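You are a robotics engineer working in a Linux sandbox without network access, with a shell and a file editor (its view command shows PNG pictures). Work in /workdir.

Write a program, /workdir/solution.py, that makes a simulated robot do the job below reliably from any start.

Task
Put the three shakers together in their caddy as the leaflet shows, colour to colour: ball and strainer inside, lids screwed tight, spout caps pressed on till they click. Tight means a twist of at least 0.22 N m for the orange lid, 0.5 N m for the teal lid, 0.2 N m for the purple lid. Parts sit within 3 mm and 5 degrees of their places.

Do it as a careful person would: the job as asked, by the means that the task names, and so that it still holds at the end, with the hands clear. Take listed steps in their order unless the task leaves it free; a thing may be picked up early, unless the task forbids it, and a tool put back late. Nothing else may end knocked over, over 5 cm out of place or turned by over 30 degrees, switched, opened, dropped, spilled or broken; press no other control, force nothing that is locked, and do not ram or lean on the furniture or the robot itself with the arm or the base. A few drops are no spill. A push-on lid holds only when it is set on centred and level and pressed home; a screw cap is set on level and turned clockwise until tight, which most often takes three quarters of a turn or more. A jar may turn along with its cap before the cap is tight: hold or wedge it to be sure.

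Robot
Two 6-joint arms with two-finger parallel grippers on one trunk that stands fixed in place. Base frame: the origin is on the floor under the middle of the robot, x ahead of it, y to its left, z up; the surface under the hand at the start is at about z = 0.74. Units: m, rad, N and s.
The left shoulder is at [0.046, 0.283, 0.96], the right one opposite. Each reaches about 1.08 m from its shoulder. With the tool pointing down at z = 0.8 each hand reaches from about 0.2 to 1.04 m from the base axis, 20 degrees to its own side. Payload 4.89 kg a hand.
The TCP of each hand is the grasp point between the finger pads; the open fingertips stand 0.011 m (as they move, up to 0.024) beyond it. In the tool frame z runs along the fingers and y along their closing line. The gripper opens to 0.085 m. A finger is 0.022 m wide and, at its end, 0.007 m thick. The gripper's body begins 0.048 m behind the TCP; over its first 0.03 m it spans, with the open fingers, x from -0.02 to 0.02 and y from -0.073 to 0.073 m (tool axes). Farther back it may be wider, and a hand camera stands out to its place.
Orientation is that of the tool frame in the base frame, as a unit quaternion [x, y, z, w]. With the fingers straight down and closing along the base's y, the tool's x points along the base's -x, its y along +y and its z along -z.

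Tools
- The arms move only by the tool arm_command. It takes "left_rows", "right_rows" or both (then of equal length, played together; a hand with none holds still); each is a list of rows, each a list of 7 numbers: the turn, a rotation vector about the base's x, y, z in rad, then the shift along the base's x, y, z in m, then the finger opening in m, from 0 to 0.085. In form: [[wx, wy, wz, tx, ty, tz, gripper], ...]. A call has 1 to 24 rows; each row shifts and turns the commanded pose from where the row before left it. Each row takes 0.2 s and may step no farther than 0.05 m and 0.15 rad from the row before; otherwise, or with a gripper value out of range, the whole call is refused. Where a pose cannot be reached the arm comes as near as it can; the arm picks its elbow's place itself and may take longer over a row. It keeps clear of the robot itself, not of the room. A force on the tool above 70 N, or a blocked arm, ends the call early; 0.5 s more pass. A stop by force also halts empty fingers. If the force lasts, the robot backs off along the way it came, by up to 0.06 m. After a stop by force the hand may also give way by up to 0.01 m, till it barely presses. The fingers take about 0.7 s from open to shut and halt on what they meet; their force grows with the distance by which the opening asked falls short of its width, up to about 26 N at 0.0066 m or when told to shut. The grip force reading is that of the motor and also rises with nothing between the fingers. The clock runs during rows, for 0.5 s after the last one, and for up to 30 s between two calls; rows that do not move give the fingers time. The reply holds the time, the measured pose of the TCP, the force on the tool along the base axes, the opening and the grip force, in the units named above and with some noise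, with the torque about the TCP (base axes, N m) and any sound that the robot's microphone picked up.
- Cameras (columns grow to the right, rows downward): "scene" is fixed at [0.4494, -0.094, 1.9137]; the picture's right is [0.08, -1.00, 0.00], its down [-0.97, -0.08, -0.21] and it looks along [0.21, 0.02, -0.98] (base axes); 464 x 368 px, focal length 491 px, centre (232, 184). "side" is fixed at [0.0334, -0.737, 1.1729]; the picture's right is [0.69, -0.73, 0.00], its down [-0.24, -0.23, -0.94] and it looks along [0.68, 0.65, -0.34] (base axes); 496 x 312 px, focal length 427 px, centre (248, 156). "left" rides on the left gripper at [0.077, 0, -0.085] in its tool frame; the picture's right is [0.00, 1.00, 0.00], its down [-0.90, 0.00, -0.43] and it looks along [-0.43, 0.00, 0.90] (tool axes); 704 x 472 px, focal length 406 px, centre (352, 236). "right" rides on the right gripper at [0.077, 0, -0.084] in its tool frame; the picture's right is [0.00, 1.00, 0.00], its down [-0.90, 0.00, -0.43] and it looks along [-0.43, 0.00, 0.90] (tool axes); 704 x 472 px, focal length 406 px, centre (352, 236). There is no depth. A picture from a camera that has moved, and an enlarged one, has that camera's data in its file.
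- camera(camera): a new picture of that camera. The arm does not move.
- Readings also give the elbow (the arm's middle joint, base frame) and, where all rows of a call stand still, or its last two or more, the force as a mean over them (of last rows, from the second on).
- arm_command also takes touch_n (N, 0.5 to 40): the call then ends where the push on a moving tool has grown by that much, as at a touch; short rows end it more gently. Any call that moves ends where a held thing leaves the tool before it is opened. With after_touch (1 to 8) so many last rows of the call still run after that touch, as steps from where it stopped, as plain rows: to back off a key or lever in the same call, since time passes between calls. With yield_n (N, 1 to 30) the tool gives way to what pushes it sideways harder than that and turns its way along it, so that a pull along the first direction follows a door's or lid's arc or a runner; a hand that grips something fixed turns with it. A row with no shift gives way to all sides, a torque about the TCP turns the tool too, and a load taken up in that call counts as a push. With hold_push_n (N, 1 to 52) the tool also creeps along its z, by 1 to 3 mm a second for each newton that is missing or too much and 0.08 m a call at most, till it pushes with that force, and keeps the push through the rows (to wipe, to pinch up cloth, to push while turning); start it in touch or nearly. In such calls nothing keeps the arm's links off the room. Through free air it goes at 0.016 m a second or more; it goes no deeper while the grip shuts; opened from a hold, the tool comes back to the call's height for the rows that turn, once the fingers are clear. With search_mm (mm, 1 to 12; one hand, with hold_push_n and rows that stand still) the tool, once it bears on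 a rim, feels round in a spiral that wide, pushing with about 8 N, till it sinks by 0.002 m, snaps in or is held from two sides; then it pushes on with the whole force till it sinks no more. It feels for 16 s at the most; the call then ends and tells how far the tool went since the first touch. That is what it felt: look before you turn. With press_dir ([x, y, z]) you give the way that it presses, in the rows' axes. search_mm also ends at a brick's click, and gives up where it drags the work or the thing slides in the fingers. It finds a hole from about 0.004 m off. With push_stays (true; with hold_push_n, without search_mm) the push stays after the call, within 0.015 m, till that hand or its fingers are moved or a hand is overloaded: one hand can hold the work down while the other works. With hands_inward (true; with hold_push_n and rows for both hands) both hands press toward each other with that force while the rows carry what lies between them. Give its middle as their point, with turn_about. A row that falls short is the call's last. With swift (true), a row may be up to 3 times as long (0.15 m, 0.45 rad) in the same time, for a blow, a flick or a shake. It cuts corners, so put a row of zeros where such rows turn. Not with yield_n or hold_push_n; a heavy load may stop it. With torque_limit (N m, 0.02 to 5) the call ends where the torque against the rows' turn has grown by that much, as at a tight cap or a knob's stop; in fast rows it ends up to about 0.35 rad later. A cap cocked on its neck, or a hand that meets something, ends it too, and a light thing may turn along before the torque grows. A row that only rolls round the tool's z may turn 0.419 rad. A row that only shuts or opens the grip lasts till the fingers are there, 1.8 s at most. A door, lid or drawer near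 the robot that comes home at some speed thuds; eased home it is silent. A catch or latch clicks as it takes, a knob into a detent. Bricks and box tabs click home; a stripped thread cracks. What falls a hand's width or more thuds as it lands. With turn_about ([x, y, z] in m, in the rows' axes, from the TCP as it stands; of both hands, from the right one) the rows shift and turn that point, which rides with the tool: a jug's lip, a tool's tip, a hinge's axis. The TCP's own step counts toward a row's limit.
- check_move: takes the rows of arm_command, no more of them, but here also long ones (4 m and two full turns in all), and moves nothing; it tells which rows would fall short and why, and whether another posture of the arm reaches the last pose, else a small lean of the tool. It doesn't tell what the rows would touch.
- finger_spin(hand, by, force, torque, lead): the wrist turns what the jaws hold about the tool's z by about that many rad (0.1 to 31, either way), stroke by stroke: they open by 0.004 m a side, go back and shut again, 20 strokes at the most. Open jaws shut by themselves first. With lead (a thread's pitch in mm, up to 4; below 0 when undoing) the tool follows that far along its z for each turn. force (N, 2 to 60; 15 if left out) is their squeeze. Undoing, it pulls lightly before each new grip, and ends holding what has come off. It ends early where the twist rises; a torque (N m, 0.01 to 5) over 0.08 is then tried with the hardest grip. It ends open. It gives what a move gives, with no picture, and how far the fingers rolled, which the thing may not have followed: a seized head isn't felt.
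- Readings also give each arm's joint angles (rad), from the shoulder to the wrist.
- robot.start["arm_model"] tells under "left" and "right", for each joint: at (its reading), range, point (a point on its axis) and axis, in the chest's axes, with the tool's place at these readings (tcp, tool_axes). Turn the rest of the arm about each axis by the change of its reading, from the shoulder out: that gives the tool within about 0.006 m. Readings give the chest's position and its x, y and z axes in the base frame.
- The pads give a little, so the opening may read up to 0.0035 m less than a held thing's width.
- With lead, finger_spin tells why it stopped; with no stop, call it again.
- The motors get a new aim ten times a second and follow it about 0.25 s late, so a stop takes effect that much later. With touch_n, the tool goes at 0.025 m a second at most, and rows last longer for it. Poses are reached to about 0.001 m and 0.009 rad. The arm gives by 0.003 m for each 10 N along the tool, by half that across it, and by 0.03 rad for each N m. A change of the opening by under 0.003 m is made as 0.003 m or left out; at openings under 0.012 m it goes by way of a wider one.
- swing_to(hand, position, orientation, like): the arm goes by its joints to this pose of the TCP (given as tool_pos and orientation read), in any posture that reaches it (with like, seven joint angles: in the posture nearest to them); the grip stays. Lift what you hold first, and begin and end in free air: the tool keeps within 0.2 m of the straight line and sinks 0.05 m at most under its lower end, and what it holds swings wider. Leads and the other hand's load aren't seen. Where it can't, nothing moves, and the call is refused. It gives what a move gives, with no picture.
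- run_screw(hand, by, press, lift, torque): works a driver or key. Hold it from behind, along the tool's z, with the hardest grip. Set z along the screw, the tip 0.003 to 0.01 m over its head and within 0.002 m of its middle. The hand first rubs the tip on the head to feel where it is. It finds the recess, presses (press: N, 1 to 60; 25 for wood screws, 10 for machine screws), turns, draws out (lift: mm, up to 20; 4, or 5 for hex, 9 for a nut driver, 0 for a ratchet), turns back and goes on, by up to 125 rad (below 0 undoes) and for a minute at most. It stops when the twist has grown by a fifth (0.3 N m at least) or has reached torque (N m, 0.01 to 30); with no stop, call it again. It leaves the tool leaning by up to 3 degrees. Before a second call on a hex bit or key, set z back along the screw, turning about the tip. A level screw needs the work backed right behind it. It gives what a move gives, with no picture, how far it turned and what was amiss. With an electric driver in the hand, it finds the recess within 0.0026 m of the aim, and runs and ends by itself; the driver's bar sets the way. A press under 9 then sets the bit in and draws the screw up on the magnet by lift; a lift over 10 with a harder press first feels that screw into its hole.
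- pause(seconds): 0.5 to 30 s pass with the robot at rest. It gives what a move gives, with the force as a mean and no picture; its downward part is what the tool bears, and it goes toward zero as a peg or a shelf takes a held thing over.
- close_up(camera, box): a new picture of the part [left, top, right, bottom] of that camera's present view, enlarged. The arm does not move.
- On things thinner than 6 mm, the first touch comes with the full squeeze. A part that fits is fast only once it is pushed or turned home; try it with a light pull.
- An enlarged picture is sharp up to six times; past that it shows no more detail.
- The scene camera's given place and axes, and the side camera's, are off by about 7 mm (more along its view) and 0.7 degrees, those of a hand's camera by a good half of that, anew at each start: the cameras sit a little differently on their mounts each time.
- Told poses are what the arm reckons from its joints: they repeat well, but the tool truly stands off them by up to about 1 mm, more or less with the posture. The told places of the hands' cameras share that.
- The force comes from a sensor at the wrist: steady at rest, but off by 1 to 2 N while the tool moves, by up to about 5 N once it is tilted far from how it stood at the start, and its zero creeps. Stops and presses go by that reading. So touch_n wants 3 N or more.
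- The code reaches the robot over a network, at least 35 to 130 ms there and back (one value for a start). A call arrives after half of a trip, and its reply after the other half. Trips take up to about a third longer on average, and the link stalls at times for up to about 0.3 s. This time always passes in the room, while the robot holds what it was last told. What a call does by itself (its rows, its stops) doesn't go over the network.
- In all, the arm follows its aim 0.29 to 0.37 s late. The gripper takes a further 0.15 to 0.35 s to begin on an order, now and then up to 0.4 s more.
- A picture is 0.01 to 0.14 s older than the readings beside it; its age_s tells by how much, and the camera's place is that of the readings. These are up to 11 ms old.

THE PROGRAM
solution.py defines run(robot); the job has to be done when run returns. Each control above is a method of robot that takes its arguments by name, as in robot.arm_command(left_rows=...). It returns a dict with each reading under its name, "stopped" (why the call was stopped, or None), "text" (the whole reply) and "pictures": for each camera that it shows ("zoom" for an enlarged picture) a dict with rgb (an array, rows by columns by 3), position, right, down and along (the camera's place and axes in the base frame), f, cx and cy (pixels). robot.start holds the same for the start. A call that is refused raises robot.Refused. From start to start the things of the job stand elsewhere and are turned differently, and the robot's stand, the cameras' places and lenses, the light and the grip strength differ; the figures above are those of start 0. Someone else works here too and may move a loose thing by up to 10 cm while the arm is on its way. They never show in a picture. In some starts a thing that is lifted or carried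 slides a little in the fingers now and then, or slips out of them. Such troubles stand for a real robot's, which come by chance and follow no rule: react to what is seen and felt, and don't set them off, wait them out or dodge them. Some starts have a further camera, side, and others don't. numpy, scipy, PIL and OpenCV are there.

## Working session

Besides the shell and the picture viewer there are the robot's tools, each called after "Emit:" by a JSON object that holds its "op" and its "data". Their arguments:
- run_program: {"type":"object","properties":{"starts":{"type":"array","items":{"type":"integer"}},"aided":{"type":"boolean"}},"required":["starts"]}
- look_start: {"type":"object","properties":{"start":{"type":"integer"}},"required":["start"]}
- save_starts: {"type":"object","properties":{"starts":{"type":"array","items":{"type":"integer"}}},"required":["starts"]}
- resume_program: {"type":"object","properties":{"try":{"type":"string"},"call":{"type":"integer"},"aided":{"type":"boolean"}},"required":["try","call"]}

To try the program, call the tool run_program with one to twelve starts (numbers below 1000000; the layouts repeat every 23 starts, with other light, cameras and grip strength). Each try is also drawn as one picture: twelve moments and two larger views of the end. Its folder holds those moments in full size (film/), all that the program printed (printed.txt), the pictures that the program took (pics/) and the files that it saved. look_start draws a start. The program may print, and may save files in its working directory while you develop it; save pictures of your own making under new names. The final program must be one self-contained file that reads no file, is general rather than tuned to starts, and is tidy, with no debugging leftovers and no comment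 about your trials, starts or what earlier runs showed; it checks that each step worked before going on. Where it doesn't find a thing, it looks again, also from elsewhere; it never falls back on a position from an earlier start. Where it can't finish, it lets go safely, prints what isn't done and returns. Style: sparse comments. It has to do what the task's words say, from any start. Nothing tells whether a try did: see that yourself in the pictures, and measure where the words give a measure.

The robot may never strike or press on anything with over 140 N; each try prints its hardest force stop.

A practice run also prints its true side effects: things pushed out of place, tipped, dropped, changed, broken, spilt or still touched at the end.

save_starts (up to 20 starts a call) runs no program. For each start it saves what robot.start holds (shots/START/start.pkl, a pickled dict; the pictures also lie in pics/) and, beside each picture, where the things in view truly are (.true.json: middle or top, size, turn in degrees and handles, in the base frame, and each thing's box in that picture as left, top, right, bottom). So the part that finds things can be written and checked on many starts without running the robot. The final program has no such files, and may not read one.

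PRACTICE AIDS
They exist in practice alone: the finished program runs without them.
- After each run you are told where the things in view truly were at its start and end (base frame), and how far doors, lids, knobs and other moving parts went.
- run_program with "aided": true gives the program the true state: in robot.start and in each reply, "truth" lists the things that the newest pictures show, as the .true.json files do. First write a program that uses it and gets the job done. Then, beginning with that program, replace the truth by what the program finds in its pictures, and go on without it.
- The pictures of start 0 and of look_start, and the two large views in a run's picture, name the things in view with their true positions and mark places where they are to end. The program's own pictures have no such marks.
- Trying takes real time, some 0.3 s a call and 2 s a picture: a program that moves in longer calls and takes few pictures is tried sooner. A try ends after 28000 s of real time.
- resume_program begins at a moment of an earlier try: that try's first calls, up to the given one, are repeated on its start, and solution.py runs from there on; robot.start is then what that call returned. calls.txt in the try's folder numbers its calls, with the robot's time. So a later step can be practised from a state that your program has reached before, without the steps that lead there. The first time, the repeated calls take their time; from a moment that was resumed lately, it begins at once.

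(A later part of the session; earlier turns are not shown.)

```bash
cd /workdir; cat src/a_geometry.py src/c_motion.py src/d_watch.py; ls runs/027_start50016 runs/027_start50016/pics | tail -40
```

```text
"""Puts three shakers together in their caddy, seeing with the two hand cameras."""
import itertools

import cv2
import numpy as np
from scipy import ndimage
from scipy.spatial.distance import cdist
from scipy.spatial.transform import Rotation, Slerp

AHEAD, LEFT, UP = np.eye(3)
TABLE, MAT, MAT_SIZE = 0.74, 0.748, (0.135, 0.43)
LEAFLET_SIZE = 0.21, 0.149
OVERHEAD = 0.88
OPEN = 0.085
CAMERA_PLACE, CAMERA_TILT = np.array([0.077, 0, -0.085]), 0.4435


class Trouble(Exception):
    """A step did not go as planned."""


# ---------------------------------------------------------------- geometry

def norm(v):
    return np.linalg.norm(v, axis=-1)


def unit(v):
    return v / np.maximum(norm(v), 1e-12)[..., None]


def dot(a, b):
    return (a * b).sum(-1)


def angle(a, b):
    return np.arccos(np.clip(dot(unit(a), unit(b)), -1, 1))


def combinations(*choices):
    return [x.ravel() for x in np.meshgrid(*choices)]


def turn(w):
    w = np.asarray(w, float)
    return Rotation.from_rotvec(w.reshape(-1, 3)).as_matrix().reshape(w.shape + (3,))


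def pose(R=np.eye(3), p=np.zeros(3)):
    T = np.zeros(np.broadcast_shapes(np.shape(R)[:-2], np.shape(p)[:-1]) + (4, 4))
    T[..., :3, :3], T[..., :3, 3], T[..., 3, 3] = R, p, 1
    return T


def shifted(T, d):
    return pose(T[..., :3, :3], T[..., :3, 3] + d)


def mapped(T, points):
    return points @ np.swapaxes(T[..., :3, :3], -1, -2) + T[..., None, :3, 3]


def frame(p, axis):
    """The pose at p whose z is the axis, by the shortest turn from upright."""
    side = np.cross(UP, axis)
    return pose(turn((unit(side) if norm(side) > 1e-9 else AHEAD) * angle(UP, axis)), p)


def steps(path):
    """Rotation vectors and shifts from each pose to the next."""
    R = path[1:, :3, :3] @ np.swapaxes(path[:-1, :3, :3], 1, 2)
    return Rotation.from_matrix(R).as_rotvec(), np.diff(path[:, :3, 3], axis=0)


def resampled(path, marks, at):
    R = Slerp(marks, Rotation.from_matrix(path[:, :3, :3]))(at).as_matrix()
    return pose(R, np.column_stack([np.interp(at, marks, x) for x in path[:, :3, 3].T]))


def line(a, b, count):
    return resampled(np.array([a, b]), [0, 1], np.linspace(0, 1, count + 1))


def pointing(heading, lean):
    """Tool axes: fingers leaning from straight down toward the heading, the camera behind them."""
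    return turn(np.multiply.outer(heading, UP)) @ turn(np.multiply.outer(lean, -LEFT)) @ np.diag([-1., 1, -1])


def box(centre, half, T=np.eye(4)):
    return T @ pose(p=centre), half, 0.


class Room:
    """Boxes and cylinders (pose, half sizes, corner radius) and balls, for asking distances."""

    def __init__(self, grounds, solids, balls):
        poses, half, corner = (np.array(x) for x in zip(*grounds, *solids))
        inverse = np.linalg.inv(poses)
        self.axes = inverse[:, :3, :3].transpose(2, 1, 0).reshape(3, -1).astype(np.float32)
        self.origins = inverse[:, :3, 3].T.astype(np.float32)
        self.core = (half - np.outer(corner, [1, 1, 0])).T.astype(np.float32)
        self.corner, self.grounds, self.balls = corner.astype(np.float32), len(grounds), balls

    def clearance(self, centres, radii):
        """For each set of balls its least gap. Gaps to the ground count fourfold, as fingers work near it."""
        points = centres.reshape(-1, 3).astype(np.float32)
        x, y, z = np.moveaxis(abs((points @ self.axes).reshape(len(points), 3, -1) + self.origins) - self.core, 1, 0)
        side = np.hypot(x.clip(0), y.clip(0)) + np.minimum(np.maximum(x, y), 0) - self.corner
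        gaps = np.hypot(side.clip(0), z.clip(0)) + np.minimum(np.maximum(side, z), 0)
        gaps = gaps.reshape(len(centres), len(radii), -1) - radii[:, None].astype(np.float32)
        gaps[..., :self.grounds] *= 4
        others = (cdist(points, self.balls[0]) - self.balls[1]).min(1).reshape(len(centres), -1) - radii
        return np.minimum(gaps.min((1, 2)), others.min(1))


# ---------------------------------------------------------------- the arms

def fingertip(opening):
    """How far the fingertips stand beyond the TCP."""
    return np.sqrt(0.0572 ** 2 - (opening / 2 - 0.0046) ** 2) - 0.0325


def hand_balls(opening):
    """The hand as rows of x, y, z, radius in the tool frame."""
    y, z = opening / 2, fingertip(opening)
    finger = [(0.0075, y + 0.0035, z - 0.0035, 0.0035), (0.005, y + 0.007, z - 0.013, 0.007),
              (0.005, y + 0.007, z - 0.024, 0.007), (0.004, y + 0.012, z - 0.036, 0.012),
              (0.005, y + 0.021, z - 0.048, 0.015), (0.007, y / 2 + 0.037, z / 2 - 0.063, 0.017),
              (0.006, 0.054, -0.078, 0.02), (0.003, 0.018, -0.069, 0.023)]
    body = [(0, 0, z, 0.046) for z in (-0.11, -0.15, -0.19)] + [(0, 0, z, 0.055) for z in (-0.23, -0.265)]
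    camera = [(0.08, 0, -0.098, 0.028), (0.05, 0, -0.11, 0.022), (-0.04, 0, -0.088, 0.026), (-0.04, 0, -0.112, 0.026)]
    return np.vstack([np.multiply(finger, (a, b, 1, 1)) for a in (1, -1) for b in (1, -1)] + [body, camera])


class Arm:
    """One arm in its elbow-up posture: its state, kinematics and body."""
    UPPER, FORE, ASIDE, ALONG, TOOL = 0.425, 0.392, 0.134, 0.1, 0.242

    def __init__(self, name, start):
        self.name, self.side = name, 1 if name == 'left' else -1
        model = start['arm_model'][name]
        self.base = np.add(start['chest position'], model['point'][0])
        self.limits = np.delete(model['range'], 2, axis=0) + [0.06, -0.06]
        self.limits[2, 0], self.limits[4] = 0.3, (0.4, np.pi - 0.4)
        self.read(start)
        self.rest = pose(pointing(0., 0.), self.base + [0.3, self.side * 0.12, 0.12])
        self.opening, self.held, self.mount, self.gains = OPEN, None, np.zeros(6), None

    def read(self, reply):
        self.at = pose(Rotation.from_quat(reply[self.name + '_orientation']).as_matrix(), reply[self.name + '_tool_pos'])
        self.width = reply[self.name + '_gripper_width']
        self.force, self.moment = (np.array(reply[self.name + key]) for key in ('_contact_force', '_moment'))

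    def forward(self, q):
        heading, lift, bend, pitch, swing, roll = q.T[:, :, None]
        out = np.cos(heading) * AHEAD - self.side * np.sin(heading) * LEFT
        across = self.side * np.cross(UP, out)

        def ray(a):
            return np.sin(a) * out + np.cos(a) * UP
        link, under = ray(lift + bend - pitch + np.pi / 2), ray(lift + bend - pitch + np.pi)
        z = np.sin(swing) * under - np.cos(swing) * across
        x = self.side * np.sin(roll) * np.cross(z, link) - np.cos(roll) * link
        p = self.UPPER * ray(lift) + self.FORE * ray(lift + bend) - self.ASIDE * across + self.ALONG * link + self.TOOL * z
        return pose(np.stack([x, np.cross(z, x), z], -1), self.base + p)

    def inverse(self, T):
        """Joint angles, how far they are inside their limits, and balls along the links."""
        x, z = T[:, :3, 0], T[:, :3, 2]
        centre = T[:, :3, 3] - self.TOOL * z - self.base
        radius = norm(centre[:, :2])
        heading = -self.side * np.arctan2(centre[:, 1], centre[:, 0]) - np.arcsin(np.minimum(self.ASIDE / radius, 1))
        out = np.outer(np.cos(heading), AHEAD) - self.side * np.outer(np.sin(heading), LEFT)
        across = self.side * np.cross(UP, out)
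        tip = np.arctan2(-dot(z, out), -z[:, 2])
        link = np.cos(tip)[:, None] * out - np.outer(np.sin(tip), UP)
        wrist = centre - self.ALONG * link + self.ASIDE * across
        bend = np.arccos(np.clip((dot(wrist, wrist) - self.UPPER ** 2 - self.FORE ** 2) / (2 * self.UPPER * self.FORE), -1, 1))
        lift = np.arctan2(dot(wrist, out), wrist[:, 2]) - np.arctan2(self.FORE * np.sin(bend), self.UPPER + self.FORE * np.cos(bend))
        roll = np.arctan2(self.side * dot(x, np.cross(z, link)), -dot(x, link))
        q = np.column_stack([heading, lift, bend, lift + bend - tip, angle(z, -across), roll])
        slack = np.minimum(np.minimum(q - self.limits[:, 0], self.limits[:, 1] - q).min(1), 5 * (radius - 0.2))
        elbow = self.UPPER * (np.sin(lift)[:, None] * out + np.outer(np.cos(lift), UP))
        balls = ([elbow * k - 0.138 * across for k in (0, 0.25, 0.5, 0.75, 1)] + [elbow + (wrist - elbow) * k for k in np.linspace(0, 1, 7)]
                 + [wrist + 0.025 * across, wrist - 0.06 * across, centre - 0.125 * link, centre - 0.06 * link])
        return q, slack, self.base + np.stack(balls, 1)

    def reaches(self, points):
        """Whether the hand, pointing down, gets to these points and some way above them."""
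        return self.inverse(pose(pointing(0., 0.), np.reshape(points, (-1, 3)) + 0.06 * UP))[1] > 0

    def hand(self, opening, loaded):
        return np.vstack([hand_balls(opening), self.held.balls()]) if loaded and self.held else hand_balls(opening)

    def lowest(self, T):
        hand = self.hand(self.width, True)
        return (mapped(T, hand[:, :3])[..., 2] - hand[:, 3]).min(-1)

    def body(self, T, opening, loaded=False):
        """Ball centres for each pose, their radii, and the gap to the arm's own links (below 0 out of reach)."""
        _, slack, links = self.inverse(T)
        hand = self.hand(opening, loaded)
        centres = mapped(T, hand[:, :3])
        girth = np.r_[[0.075] * 6, [0.055] * 10]
        wide = (hand[:, 2] > -0.13) & (hand[:, 3] > 0.015) | (hand[:, 2] > 0.03)
        own = (norm(centres[:, wide, None] - links[:, None, :11]) - girth[:11] - hand[wide, 3, None]).min((1, 2))
        return np.concatenate([centres, links], 1), np.r_[hand[:, 3], girth], np.where(slack > 0, own, -1)


# ---------------------------------------------------------------- moving

def furniture(mat, leaflet):
    """Grounds and solids of the work station: table, mat, ball rest; shelf, its legs, the leaflet and its stand."""
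    grounds = [box([0, 0, TABLE - 0.1], (3, 3, 0.1))]
    if mat is None:
        return grounds, []
    grounds += [box([0, 0, TABLE], (*MAT_SIZE, MAT - TABLE), mat), box([-0.015, -0.297, MAT], (0.02, 0.088, 0.006), mat)]
    solids = [box([0.415, -0.025, 1.74], (0.25, 0.5, 0.5), mat), *(box([0.37, y, 1], (0.035, 0.03, 0.3), mat) for y in (0.455, -0.47))]
    (wide, high), card = LEAFLET_SIZE, leaflet @ CARD
    return grounds, solids + [box([0.002, 0, high], (0.002, wide, high), card), box([0.06, 0, high], (0.06, wide - 0.02, high), card)]


class Mover:
    """Moves the arms on paths that keep clear of everything known."""

    def __init__(self, robot):
        self.robot = robot
        self.left, self.right = self.arms = [Arm(name, robot.start) for name in ('left', 'right')]
        self.mat = self.leaflet = None
        self.shakers, self.loose, self.clicked = {}, [], False

    @property
    def caddy(self):
        """The three wells, then the parts in them."""
        return [shaker[kind] for kind in SHAPES for shaker in self.shakers.values() if kind in shaker]

    @property
    def things(self):
        return self.caddy + self.loose

    def besides(self, *things):
        """All else that can hide something."""
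        return [thing for thing in self.things if thing not in things] + ([] if self.leaflet is None else [Card(self.leaflet)])

    def other(self, arm):
        return self.left if arm is self.right else self.right

    def room(self, arm, without=(), alone=True):
        grounds, solids = furniture(self.mat, self.leaflet)
        solids += [solid for thing in self.things if thing not in without for solid in thing.solids()]
        if self.shakers:
            grounds.append(box(-0.018 * UP, (0.042, 0.14, 0.003), self.caddy[1].T))
        other = self.other(arm)
        centres, radii, _ = other.body((other.rest if alone else other.at)[None], other.width)
        return Room(grounds, solids, (centres[0], radii))

    def gaps(self, arm, poses, room, opening, loaded=False):
        """The least gap at each pose."""
        centres, radii, own = arm.body(poses.reshape(-1, 4, 4), opening, loaded)
        return np.minimum(room.clearance(centres, radii), own).reshape(poses.shape[:-2])

    def call(self, control, **arguments):
        reply = getattr(self.robot, control)(**arguments)
        for arm in self.arms:
            arm.read(reply)
        self.clicked |= 'snap' in reply['text'] or 'click' in reply['text']
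        return reply

    def command(self, arm, rows, **options):
        rows = np.column_stack([rows, np.full(len(rows), arm.opening)])
        for part in np.array_split(rows, -(-len(rows) // 24)):
            reply = self.call('arm_command', **{arm.name + '_rows': part.tolist()}, **options)
            if reply['stopped']:
                break
        return reply

    def follow(self, arm, path, speed, **options):
        path = np.concatenate([arm.at[None], np.reshape(path, (-1, 4, 4))])
        turns, shifts = steps(path)
        times = np.r_[0, np.cumsum(np.maximum(norm(shifts) / speed, norm(turns) / 0.72) + 1e-6)]
        rows = np.hstack(steps(resampled(path, times, np.linspace(0, times[-1], 2 + int(times[-1] / 0.2)))))
        return self.command(arm, np.vstack([rows, np.zeros(6)]), **options)

    def move(self, arm, path, speed=0.1):
        self.check(arm, self.follow(arm, path, speed)['stopped'])

    def feel(self, arm, goal, force=5., speed=0.025):
        """Goes straight for the goal and tells whether a touch ended the move."""
        stopped = self.follow(arm, goal, speed, touch_n=force)['stopped']
        touched = bool(stopped) and 'changed by' in stopped
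        self.check(arm, not touched and stopped)
        return touched

    def check(self, arm, stopped):
        if stopped:
            raise Trouble(f'the {arm.name} arm {stopped}')
        if arm.held and arm.width < 0.006:
            raise Trouble(f'the {arm.held} has left the hand')

    def grip(self, arm, opening):
        arm.opening = float(np.clip(opening, 0, OPEN))
        if abs(arm.opening - arm.width) > 0.002:
            self.command(arm, np.zeros((1, 6)))

    def route(self, arm, goal, margin=0.005, asides=(0,)):
        """The cheapest path that steps aside, rises or draws back, crosses over, and comes in again, with its gaps; or None."""
        room, opening = self.room(arm, alone=False), max(arm.opening, arm.width)
        ends = np.array([arm.at, goal])
        least = np.minimum(margin, self.gaps(arm, ends, room, opening, True) - 0.002)

        def rate(path, least):
            gap = self.gaps(arm, path, room, opening, True)
            turns, shifts = steps(path)
            weight = 1 + 2 * (arm.lowest(path) < OVERHEAD) + 30 * np.clip(1 - gap / 0.04, 0, None) ** 2
            cost = (norm(shifts) + 0.2 * norm(turns)) @ (weight[1:] + weight[:-1]) / 2
            return (cost if gap.min() > least else np.inf), path, gap

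        ways = [np.vstack([np.linspace([0, 0, 0], [0, aside, 0], 3 * bool(aside), endpoint=False),
                           np.linspace([0, aside, 0], [-back, aside, up], 2 + int(np.hypot(back, up) / 0.015))])
                for aside, back, up in itertools.product(asides, (0, 0.07, 0.15, 0.26), (0, 0.04, 0.1, 0.17))]
        outs, ins = ([rate(shifted(T, way), gap) for way in ways] for T, gap in zip(ends, least))
        pairs = [(a[0] + b[0] + norm(a[1][-1, :3, 3] - b[1][-1, :3, 3]), a, b) for a in outs for b in ins]
        best, found = np.inf, None
        for bound, a, b in sorted(pairs, key=lambda pair: pair[0]):
            if bound >= best:
                break
            q = arm.inverse(np.array([a[1][-1], b[1][-1]]))[0]
            count = 3 + int(abs(q[1] - q[0]) @ [30, 25, 20, 10, 10, 5])
            cost, path, gap = rate(arm.forward(np.linspace(*q, count)), margin)
            if a[0] + cost + b[0] < best:
                best = a[0] + cost + b[0]
                found = np.concatenate([a[1][1:], path[1:-1], b[1][::-1]]), np.r_[a[2][1:], gap[1:-1], b[2][::-1]]
        return found

    def travel(self, arm, goal, alone=True):
        if alone:
            self.park(self.other(arm))
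        tight = 0.002, np.linspace(-0.04, 0.04, 5)
        found = self.route(arm, goal) or self.route(arm, goal, *tight)
        if found is None and goal is not arm.rest:
            self.park(arm)
            found = self.route(arm, goal, *tight)
        if found is None:
            raise Trouble(f'there is no free path for the {arm.name} arm')
        path, gap = found
        self.move(arm, path, np.clip(0.05 + 5 * gap, 0.06, 0.16 if arm.held else 0.24))

    def park(self, arm):
        if norm(arm.at[:3, 3] - arm.rest[:3, 3]) > 0.02:
            self.travel(arm, arm.rest, alone=False)

    def withdraw(self, arm, by=0.06):
        self.move(arm, shifted(arm.at, -by * arm.at[:3, 2]))

    def rise(self, arm, by):
        """Lifts the hand by up to so much, as far as the furniture leaves room."""
        path = line(arm.at, shifted(arm.at, by * UP), 6)
        gap = self.gaps(arm, path, self.room(arm, self.things), arm.width)
        self.move(arm, path[np.minimum.accumulate(gap) > min(gap[0], 0.003) - 0.002], 0.05)

    def viewpoint(self, arm, target, distance, heading, pitch, floor=0.):
        """A free hand pose that aims the camera at the target from about the wished direction (degrees)."""
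        swings, dips, backs = combinations([0, 20, -20, 45, -45, 75, -75], [0, 12, -12, 24], [0, 0.05, 0.12])
        R = pointing(np.radians(heading + swings), np.radians(pitch + dips) - CAMERA_TILT)
        along = R @ [-np.sin(CAMERA_TILT), 0, np.cos(CAMERA_TILT)]
        T = pose(R, target - (distance + backs)[:, None] * along - R @ CAMERA_PLACE)
        gap = self.gaps(arm, T, self.room(arm), arm.width if arm.held else OPEN, True)
        eyes = T[:, :3, 3] + R @ CAMERA_PLACE
        blocked = [sum(thing.hides(eye, target[None])[0] for thing in self.besides() if norm((thing.p - target)[:2]) > 0.02) for eye in eyes]
        cost = abs(swings) / 60 + abs(dips) / 30 + 8 * backs + 20 * np.clip(0.04 - gap, 0, None) + blocked
        cost[(gap < 0.012) | (arm.lowest(T) < floor)] = np.inf
        return T[cost.argmin()] if cost.min() < np.inf else None


# ---------------------------------------------------------------- keeping track

PARTS = ('cup', 'ball', 'strainer', 'lid', 'cap')
PLAIN = {'ball': 'yellow', 'strainer': 'white'}
SURE = 0.55


class Watcher(Mover):
    """Finds the caddy and the loose parts, and notices when they have moved."""

    def __init__(self, robot):
        super().__init__(robot)
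        self.absent, self.last_seen = set(), None

    def photo(self, arm):
        return View(self.robot.camera(camera=arm.name)['pictures'][arm.name], arm)

    def look(self, arm, target, distance, heading, pitch, floor=0.):
        goal = self.viewpoint(arm, np.array(target), distance, heading, pitch, floor)
        if goal is None:
            return None
        self.travel(arm, goal)
        if not arm.held:
            self.grip(arm, OPEN)
        return self.photo(arm)

    def looks(self, arm, target, directions, floor=0.):
        """Views of the target from those of the directions (distance, heading, pitch) that the hand can reach."""
        return filter(None, (self.look(arm, target, *direction, floor) for direction in directions))

    def on_mat(self, x, y):
        return mapped(self.mat, np.array([[x, y, MAT]]))[0]

    def locate_caddy(self, arm):
        group = self.caddy or [Thing('well', colour, pose(p=[0, WELL_SPACING * (1 - i), WELL_HEIGHT])) for i, colour in enumerate(COLOURS)]
        first = self.caddy[1].p if self.shakers else np.array([0.65, 0, MAT])
        for pitch, shift in itertools.product((30, 15), ((0, 0), (0, -0.2), (0, 0.2), (0.12, 0), (-0.15, 0))):
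            view = self.look(arm, first + [*shift, 0], 0.45, 0, pitch, OVERHEAD)
            if view and find_caddy(view, group):
                self.shakers = self.shakers or {well.colour: {'well': well} for well in group}
                return view
        raise Trouble('the caddy is not to be seen')

    def track(self, view, colour, *others):
        """Fits a shaker, or the wells while it has no cup, anew to a view. False if it is not about where it was."""
        shaker = self.shakers[colour]
        group = [shaker[kind] for kind in PARTS if kind in shaker and kind != 'ball'] or self.caddy[:3]
        trial = [thing.at(thing.T) for thing in group]
        share = fit([view], trial, (0.004, 0.004, 1e-4, 1e-4, 1e-4, 0.02), [*others, *self.besides(*group)])
        if share < 0.34 or norm((trial[0].p - shaker['well'].p)[:2]) > 0.005 and 'cup' in shaker:
            return False
        for thing, found in zip(group, trial):
            thing.T = pose(found.T[:3, :3], [*found.p[:2], thing.p[2]])
        return True

    def survey(self):
        views = [self.locate_caddy(self.right)]
        self.mat = pose(p=self.caddy[1].p * [1, 1, 0])
        self.leaflet = shifted(self.mat, 0.15 * AHEAD)
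        for arm in (self.right, self.left):
            for _ in range(3):
                sides = list(self.looks(arm, self.caddy[1].p + 0.015 * UP, ((0.27, 0, 45), (0.26, -80, 25), (0.24, 0, 10), (0.26, 80, 25)), OVERHEAD))
                if len(sides) > 2 and calibrate(arm, sides, self.caddy) > 0.4:
                    break
                arm.mount = np.zeros(6)
                self.locate_caddy(arm)
            else:
                raise Trouble(f'the {arm.name} camera cannot be checked against the caddy')
            for x in (0.2, -0.09):
                views += self.looks(arm, self.on_mat(x, 0.3 * arm.side), [(0.43, 0, 36)], OVERHEAD)
        views[0].place()
        self.mat = find_mat(views, self.mat)
        self.leaflet = find_leaflet(views, self.mat @ pose(p=0.16 * AHEAD))
        for view in views:
            self.notice(view)
        return True

    def possible(self, eye, p):
        """Whether a thing could lie at p and be seen from the eye: on the table, and not behind the leaflet."""
        x, y, z = mapped(np.linalg.inv(self.mat), p[None])[0]
        card = Card(self.leaflet)
        depth, across, _ = mapped(card.inverse, p[None])[0]
        covered = depth > 0 and abs(across) < LEAFLET_SIZE[0] or card.hides(eye, p[None])[0]
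        return abs(x + 0.015) < 0.41 and abs(y) < 0.61 and z > TABLE and not covered

    def candidates(self, view, pixels, colour):
        if not any(self.possible(view.eye, view.ground(pixels.mean(0), z)) for z in (0.755, 0.82)):
            return []
        found = [(overlap, thing) for overlap, thing in guesses(view, pixels, colour) if self.possible(view.eye, thing.p)]
        return [thing for overlap, thing in found[:10] if overlap > max(0.3, found[0][0] - 0.25)]

    def forget(self, thing):
        self.loose = [other for other in self.loose if other is not thing]
        self.last_seen = thing.p

    def mind_caddy(self, view):
        if any(view.cover(well, self.besides()) < 0.3 for well in self.caddy[:3]):
            find_caddy(view, self.caddy)

    def notice(self, view):
        """Brings the caddy and the loose things up to date with a view."""
        self.mind_caddy(view)
        covers = {thing: view.cover(thing, self.besides()) for thing in self.loose}
        for thing in [thing for thing in covers if covers[thing] < 0.15]:
            self.forget(thing)
        doubtful = [thing for thing in self.loose if covers[thing] < 0.55]
        for colour in KINDS:
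            for pixels in view.patches(colour, [thing for thing in self.things if thing not in doubtful]):
                candidates = self.candidates(view, pixels, colour)
                thing = candidates and identify([view], candidates, self.besides(*doubtful))
                if not thing or thing.share < SURE + 0.05 * (colour == 'white') or thing.score < 4 or not self.possible(view.eye, thing.p):
                    continue
                if any(norm(thing.p - other.p) < 0.022 or colour in COLOURS and thing.like(other) and other in self.caddy
                       for other in self.things if other not in doubtful):
                    continue
                old = next((other for other in doubtful if other.colour == colour and norm(thing.p - other.p) < 0.04
                            or colour in COLOURS and thing.like(other)), None)
                if old:
                    doubtful.remove(old)
                    old.kind, old.shape, old.T = thing.kind, thing.shape, thing.T
                else:
                    thing.seen_from = view.eye
                    self.loose = [other for other in self.loose if not thing.explains(other)] + [thing]

    def missing(self):
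        """The parts, as kind, colour and number, that are neither in place nor known to lie anywhere."""
        wanted = [(kind, PLAIN.get(kind, colour)) for kind in PARTS for colour in COLOURS]
        have = [(thing.kind, thing.colour) for thing in self.things]
        return {(*part, n) for part in wanted for n in range(wanted.count(part) - have.count(part))}

    def search(self):
        """Looks over the table until every part is known, first where a thing was last seen, or else at the ends."""
        places = [(x, y) for x in (-0.3, -0.15, -0.02, 0.11, 0.27) for y in (-0.46, -0.24, 0, 0.24, 0.46) if x < 0.2 or y]
        places.sort(key=lambda place: (-abs(place[1]), place[1]) if self.last_seen is None else norm(self.on_mat(*place) - self.last_seen))
        for (swing, pitch), (x, y) in itertools.product(((0, 20), (-70, 30)), places):
            if self.missing() <= self.absent:
                break
            arm = self.left if y > 0 else self.right
            for view in self.looks(arm, self.on_mat(x, y), [(0.34, swing * arm.side, pitch)], OVERHEAD):
                self.notice(view)
        self.absent = self.missing()

    def study(self, arm, thing):
        """Looks at a loose thing from several sides until its pose is sure, and gives the views."""
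        views, kind, distance = [], thing.kind, 0.21 + thing.shape.half
        for view in self.looks(arm, thing.p, [(distance, *way) for way in ((45, 40), (-45, 40), (0, 20), (100, 40), (-100, 40), (0, 55))]):
            self.notice(view)
            if thing not in self.loose or thing.kind != kind:
                raise Trouble(f'the {thing.colour} {kind} is not where it was')
            views.append(view)
            if len(views) < 2:
                continue
            patches = view.patches(thing.colour, [other for other in self.things if other is not thing])
            rivals = [rival for pixels in patches for rival in self.candidates(view, pixels, thing.colour) if norm(rival.p - thing.p) < 0.04]
            best = identify(views, [thing.at(thing.T), *rivals], self.besides(thing))
            if best.share < SURE + 0.05:
                best = identify(views, [best, *(best.at(frame(best.p, axis)) for axis in STANCES[best.kind])], self.besides(thing))
            thing.share = best.share * best.like(thing)
            if thing.share > SURE:
                thing.T = best.T
                if best.lead > 5:
                    break
        if len(views) < 2 or thing.share < SURE:
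            self.forget(thing)
            raise Trouble(f'what looked like a {thing} is none')
        self.loose = [other for other in self.loose if other is thing or norm(other.p - thing.p) > 0.02]
        for other in self.loose:
            if other is not thing and norm(other.p - thing.p) < 0.12:
                self.refine(views, other)
        return views

    def refine(self, views, thing):
        """Fits a resting thing anew, if the views bear it out; one that stands about level is taken as level."""
        trial, others = thing.at(thing.T), self.besides(thing)
        if fit(views, [trial], (0.004, 0.004, 0.003, 0.15, 0.15, 0.15), others) < 0.5:
            return False
        if thing.kind == 'ball' or trial.tilt * trial.shape.radius < 0.0012:
            trial.T = pose(p=trial.p)
            fit(views, [trial], (0.004, 0.004, 0.003, 1e-4, 1e-4, 1e-4), others, (2.5, 2))
        thing.T = trial.T
        return True

    def examine(self, arm, view):
        """Measures how the held thing sits between the fingers, and gives it in the room's frame."""
        trials = [arm.held.at(arm.at @ shifted(arm.held.T, 0.004 * slide * UP)) for slide in (0, 0, -1, 1, -2, 2, -3, 3)]
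        for trial in trials:
            reaches = (30, 16, 8, 4, 2.5, 2) if trial is trials[0] else (8, 4, 2.5, 2)
            fit([view], [trial], (0.003, 0.0007, 0.003, 0.02, 0.1, 0.02), (), reaches, arm.at[:3, :3])
        thing = max(trials, key=lambda trial: trial.share)
        if thing.share < 0.3:
            raise Trouble(f'the {thing} is not seen well in the hand')
        if thing.kind == 'ball':
            thing.T = frame(thing.p, -arm.at[:3, 2])
        arm.held.T = np.linalg.inv(arm.at) @ thing.T
        return thing
658_left.json
658_left.png
661_right.json
661_right.png
664_right.json
664_right.png
670_right.json
670_right.png
672_right.json
672_right.png
677_right.json
677_right.png
683_left.json
683_left.png
687_right.json
687_right.png
690_right.json
690_right.png
722_left.json
722_left.png
726_right.json
726_right.png
728_right.json
728_right.png
731_right.json
731_right.png
737_right.json
737_right.png
749_right.json
749_right.png
751_right.json
751_right.png
753_right.json
753_right.png
757_right.json
757_right.png
763_right.json
763_right.png
775_right.json
775_right.png
```

```bash
cd /workdir; cat dev/pics.py dev/state.py tmp/t12.py tmp/t17.py tmp/t4.py; sed -n 300,420p runs/027_start50016/trace.txt | cut -c1-160 | grep -v "study\|id 2\| = " | head -60
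```

```text
import sys, glob, cv2, json, os, numpy as np
sys.path.insert(0,'/workdir'); from dump import sheet
def files(run):
    F=sorted((f for f in glob.glob(f'/workdir/runs/{run}/pics/*.png') if not os.path.basename(f).startswith('000')), key=lambda f:int(os.path.basename(f).split('_')[0]))
    C=[int(l.split()[0]) for l in open(f'/workdir/runs/{run}/calls.txt') if 'camera' in l]
    return dict(zip(C[::-1],F[::-1]))
if __name__=='__main__':
    run=sys.argv[1]; cols=int(sys.argv[2]); sc=float(sys.argv[3]); ims=[]; crop=None; F=files(run)
    for a in sys.argv[4:]:
        if a.startswith('crop='): crop=list(map(int,a[5:].split(','))); continue
        for n in ([k for k in sorted(F) if int(a.split('-')[0])<=k<=int(a.split('-')[1])] if '-' in a else [int(a)]):
            im=cv2.imread(F[n])[:,:,::-1]
            if crop: im=im[crop[1]:crop[3],crop[0]:crop[2]]
            im=cv2.resize(im,None,fx=sc,fy=sc,interpolation=cv2.INTER_AREA if sc<1 else cv2.INTER_CUBIC)
            cv2.putText(im,str(n),(3,14),0,.5,(255,0,0),1,cv2.LINE_AA); ims.append(im)
    sheet(ims,'/workdir/tmp/a.png',cols)
import sys, time; sys.path.insert(0,'/workdir/dev')
from replay import *
from data import src
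np.set_printoptions(precision=4,suppress=True,linewidth=200)
exec(src('a_geometry','b_vision','c_motion','d_watch','e_job'))
exec(open('/workdir/dev/snap_code.py').read().split('_photo =')[0]); draw=drawer(globals())
_cache={}
def state(run,n):
    """job as it was just before picture call n, and that view"""
    if run not in _cache: _cache[run]=Replay(run),pickle.load(open(f'/workdir/runs/{run}/snaps.pkl','rb'))
    r,S=_cache[run]; job=Job(r); restore(job,S[n]); return job,pic(run,n,job)
def pic(run,n,job):
    r,S=_cache[run]; c=r.log[n][1]['camera']; arm=getattr(job,c); arm.at,arm.width=S[n]['arms'][c][:2]
    for a in job.arms:
        if a.gains is None:
            k=[k for k in sorted(S) if r.log[k][1]['camera']==a.name][0]; a.gains=white_balance(cv2.GaussianBlur(cv2.imread(r.F[k])[:,:,::-1].astype(np.float32),(0,0),.7))
    v=View(dict(r.log[n][2]['pictures'][c],rgb=cv2.imread(r.F[n])[:,:,::-1].copy()),arm); v.truth=r.log[n][2].get('truth'); return v
def shots(run):
    return sorted(pickle.load(open(f'/workdir/runs/{run}/snaps.pkl','rb')))
def out(ims,cols): sheet(ims,'/workdir/tmp/a.png',cols)
import sys; sys.path.insert(0,'/workdir/tmp')
from t4 import *
run=sys.argv[1]; n=int(sys.argv[2])
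for dy in (0,-0.002,-0.004,-0.006):
    job,v=state(run,n); job.__class__=Fake; arm=job.left
    th=[t for t in job.loose if t.kind=='cup' and t.colour=='teal'][0]; th.T=shifted(th.T,dy*LEFT); print(dy,th.p)
    for k in range(3):
        c=job.plan_grasp(arm,th)[0]; print(' grasp',c)
        if c<99: break
        t0=time.time(); job.nudge(arm,th); print(th.p,time.time()-t0)
import sys; sys.path.insert(0,'/workdir/tmp')
from stress import *
kind=sys.argv[1]; side=1 if kind in('cup','strainer') else -1
job,c=layout(202); job.leaflet=shifted(job.mat,0.165*AHEAD); arm=job.left if side>0 else job.right
r=SHAPES[kind].radius
for x in (-r-0.002,0.0,0.015,0.03,0.045,0.06,0.09,0.12):
    o=''
    for y in ((0.0,0.1,0.19) if x<0 else (9,9,9))+tuple(0.19+r+d for d in (0.002,0.008,0.014,0.02,0.026,0.032,0.04)):
        t=Thing(kind,PLAIN.get(kind,'teal'),pose(p=mapped(job.leaflet,np.array([[x,side*y,0]]))[0])); settle(job,t); job.loose=[t]
        gr,so=furniture(job.mat,job.leaflet); room=Room([],so,(np.zeros((1,3)),0)); pts=mapped(t.T,t.shape.cloud)
        if y>1 or room.clearance(pts[None],np.zeros(len(pts)))[0]<0: o+=' -'; continue
        for a in job.arms: a.at=a.rest
        k=0
        try:
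            while k<3 and job.plan_grasp(arm,t)[1] is None:
                p=t.p.copy(); job.nudge(arm,t); k=k+1 if norm(t.p-p)>0 else 9
            o+=' '+('X' if k>=3 else str(k))
        except Trouble: o+=' P'
    print(f'{x:6.3f}',o,flush=True)
import sys; sys.path.insert(0,'/workdir/dev')
from state import *
M=sys.modules['state']
def P(T): return None if T is None else f'T{T[:3,3].round(3)} z{T[:3,2].round(2)} y{T[:3,1].round(2)}'
class Fake(Job):
    def travel(s,arm,goal,alone=True):
        s.other(arm).at=s.other(arm).rest
        path,gap=s.route(arm,goal); print('  travel',arm.name,P(goal),'gap',gap.min().round(4)); arm.at=goal
    def move(s,arm,path,speed=0): arm.at=np.reshape(path,(-1,4,4))[-1]; print('  move',P(arm.at))
    def feel(s,arm,goal,*a): print('  feel',P(goal)); arm.at=shifted(goal,0.012*UP); return True
    def grip(s,arm,o): arm.width=arm.opening=o
    def command(s,arm,rows,**k): print('  command',np.sum(rows,0),k)
if __name__=='__main__':
    print(shots('015_start1')[20:40])
    job,v=state('015_start1',133); job.__class__=Fake; arm=v.arm
    print(P(arm.at),arm.held.p,arm.held.axis,arm.width)
    for k in range(3):
        t0=time.time(); job.set_down(arm); th=job.loose[-1]; print('set down',th.p,th.axis,time.time()-t0)
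        th.T=frame(th.p*[1,1,0]+UP*(th.shape.below(th.axis)+(MAT if th.p[2]-th.shape.below(th.axis)>0.745 else TABLE)),th.axis)
        if th.tilt<0.1: break
        opts=[(job.plan_grasp(a,th),a) for a in job.arms]
        for o,a in opts: print(a.name,round(o[0],2),P(o[1]))
        (c,T,op,w),arm=min(opts,key=lambda o:o[0][0]); job.other(arm).at=job.other(arm).rest
        job.forget(th); arm.held=th.at(np.linalg.inv(T)@th.T); arm.at=shifted(T,.06*UP); arm.width=arm.opening=w
        print('held axis',arm.held.axis, np.degrees(angle(arm.held.axis,-UP)))
        if angle(arm.held.axis,-UP)<STRAIGHT+.1: break
    job,v=state('015_start21',80); job.__class__=Fake; arm=v.arm
    th=[t for t in job.loose if t.kind=='cup'][0]; print(th.p,th.axis,[v.cover(th,job.besides())])
    job.notice(v); print(th in job.loose)
    for a in job.arms:
        t0=time.time(); o=job.plan_grasp(a,th); print(a.name,o[0],P(o[1]),o[2:],time.time()-t0)
    t0=time.time(); job.nudge(arm,th); print(th.p,time.time()-t0)
    for a in job.arms:
        o=job.plan_grasp(a,th); print(a.name,o[0],P(o[1]),o[2:])
    for t in job.loose: 
        print(t,t.p,round(np.degrees(t.tilt)),[round(job.plan_grasp(a,t)[0],1) for a in job.arms])
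 400  815.0     !!! there is no room to grasp the white strainer
 400  815.0 add strainer [orange]
 400  815.0   pick right <white strainer [ 0.6551 -0.0204  0.7601] tilt 151.0 sh 0.64>
 405  825.5     nudge right <white strainer [ 0.6541 -0.0212  0.76  ] tilt 151.2 sh 0.64>
 411  841.1     !!! there is no room to grasp the white strainer
 411  841.1 add strainer [orange]
 411  841.1   pick right <white strainer [ 0.6541 -0.0212  0.76  ] tilt 151.2 sh 0.64>
 416  851.4     nudge right <white strainer [ 0.654  -0.021   0.7603] tilt 151.0 sh 0.65>
 422  867.3     !!! there is no room to grasp the white strainer
 422  867.3 add strainer [orange]
 422  867.3   pick right <white strainer [ 0.654  -0.021   0.7603] tilt 151.0 sh 0.65>
 427  878.2     nudge right <white strainer [ 0.6552 -0.0208  0.7597] tilt 151.2 sh 0.62>
 433  895.2     !!! there is no room to grasp the white strainer
 433  895.2 add strainer [orange]
 433  895.2   pick right <white strainer [ 0.6552 -0.0208  0.7597] tilt 151.2 sh 0.62>
 438  905.9     nudge right <white strainer [ 0.6548 -0.0213  0.7597] tilt 150.4 sh 0.62>
 444  923.8     !!! there is no room to grasp the white strainer
 444  923.8 add strainer [orange]
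 444  923.8   pick right <white strainer [ 0.6548 -0.0213  0.7597] tilt 150.4 sh 0.62>
 449  935.0     nudge right <white strainer [ 0.6548 -0.021   0.76  ] tilt 150.0 sh 0.66>
 455  951.1     !!! there is no room to grasp the white strainer
 455  951.1 add strainer [orange]
 455  951.1   pick right <white strainer [ 0.6548 -0.021   0.76  ] tilt 150.0 sh 0.66>
 460  962.5     nudge right <white strainer [ 0.6548 -0.021   0.7597] tilt 150.1 sh 0.62>
 466  979.0     !!! there is no room to grasp the white strainer
 466  979.0 add strainer [orange]
 466  979.0   pick right <white strainer [ 0.6548 -0.021   0.7597] tilt 150.1 sh 0.62>
 471  989.4     nudge right <white strainer [ 0.6551 -0.0208  0.7605] tilt 150.7 sh 0.63>
 477 1005.5     !!! there is no room to grasp the white strainer
 477 1005.5 add strainer [orange]
 477 1005.5   pick right <white strainer [ 0.6551 -0.0208  0.7605] tilt 150.7 sh 0.63>
 482 1015.8     nudge right <white strainer [ 0.6547 -0.0212  0.7599] tilt 150.4 sh 0.64>
 488 1031.4     !!! there is no room to grasp the white strainer
 488 1031.4 add strainer [orange]
 488 1031.4   pick right <white strainer [ 0.6547 -0.0212  0.7599] tilt 150.4 sh 0.64>
 493 1042.0     nudge right <white strainer [ 0.6544 -0.021   0.7602] tilt 150.4 sh 0.61>
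 499 1057.7     !!! there is no room to grasp the white strainer
 499 1057.7 add lid [teal, purple]
 499 1057.7   pick right <teal lid [ 0.6919 -0.3114  0.7692] tilt 1.0 sh 0.85>
 510 1081.0     forget <teal lid [ 0.6925 -0.3105  0.7698] tilt 0.0 sh 0.85>
 511 1082.7   aim right teal
 513 1086.0     examine right view
 513 1086.0       -> <teal lid [ 0.6324 -0.1195  0.919 ] tilt 0.4 sh 0.82>
 513 1086.0     track view teal <teal lid [ 0.6324 -0.1195  0.919 ] tilt 0.4 sh 0.82>
 513 1086.0       -> True
 513 1086.0     -> True
 513 1086.0   lower right teal
 515 1090.4        STOP stopped in row 7 (right hand): the force on the tool changed by as much as was asked; the commanded pose now l
 515 1090.4     -> True
 517 1093.5   confirm right teal lid
 520 1097.4     id 1 <teal lid [ 0.5965 -0.1209  0.88  ] tilt 0.3 sh 0.75> lead 31
 520 1097.4     -> True
 520 1097.4   -> True
 520 1097.4 add lid [purple]
 520 1097.4   pick right <purple lid [ 0.4864 -0.5493  0.7676] tilt 11.1 sh 0.86>
 530 1117.5     forget <purple lid [ 0.4872 -0.5493  0.7672] tilt 10.9 sh 0.82>
 531 1119.2   aim right purple
 533 1123.6     examine right view
 533 1123.6       -> <purple lid [ 0.6262 -0.2323  0.9195] tilt 0.5 sh 0.78>
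 533 1123.6     track view purple <purple lid [ 0.6262 -0.2323  0.9195] tilt 0.5 sh 0.78>
```

```bash
cd /workdir; export OMP_NUM_THREADS=1; sed -n 322,347p runs/027_start50016/calls.txt | cut -c1-220; python3 dev/pics.py 027_start50016 2 0.9 333-352
```

```text
322 613.9 s arm_command
323 618.4 s arm_command
324 619.5 s arm_command
325 624.0 s arm_command
326 627.9 s arm_command
327 628.0 s camera
328 630.1 s arm_command
329 630.2 s camera
330 634.3 s arm_command
331 634.4 s camera
332 637.4 s arm_command
333 637.5 s camera
334 642.9 s arm_command
335 648.0 s arm_command
336 649.9 s arm_command
337 650.0 s camera
338 654.5 s arm_command
339 654.6 s camera
340 662.1 s arm_command
341 665.2 s arm_command
342 666.7 s arm_command
343 669.0 s arm_command
344 670.4 s arm_command
345 671.9 s arm_command
346 678.2 s arm_command
347 682.0 s arm_command
```

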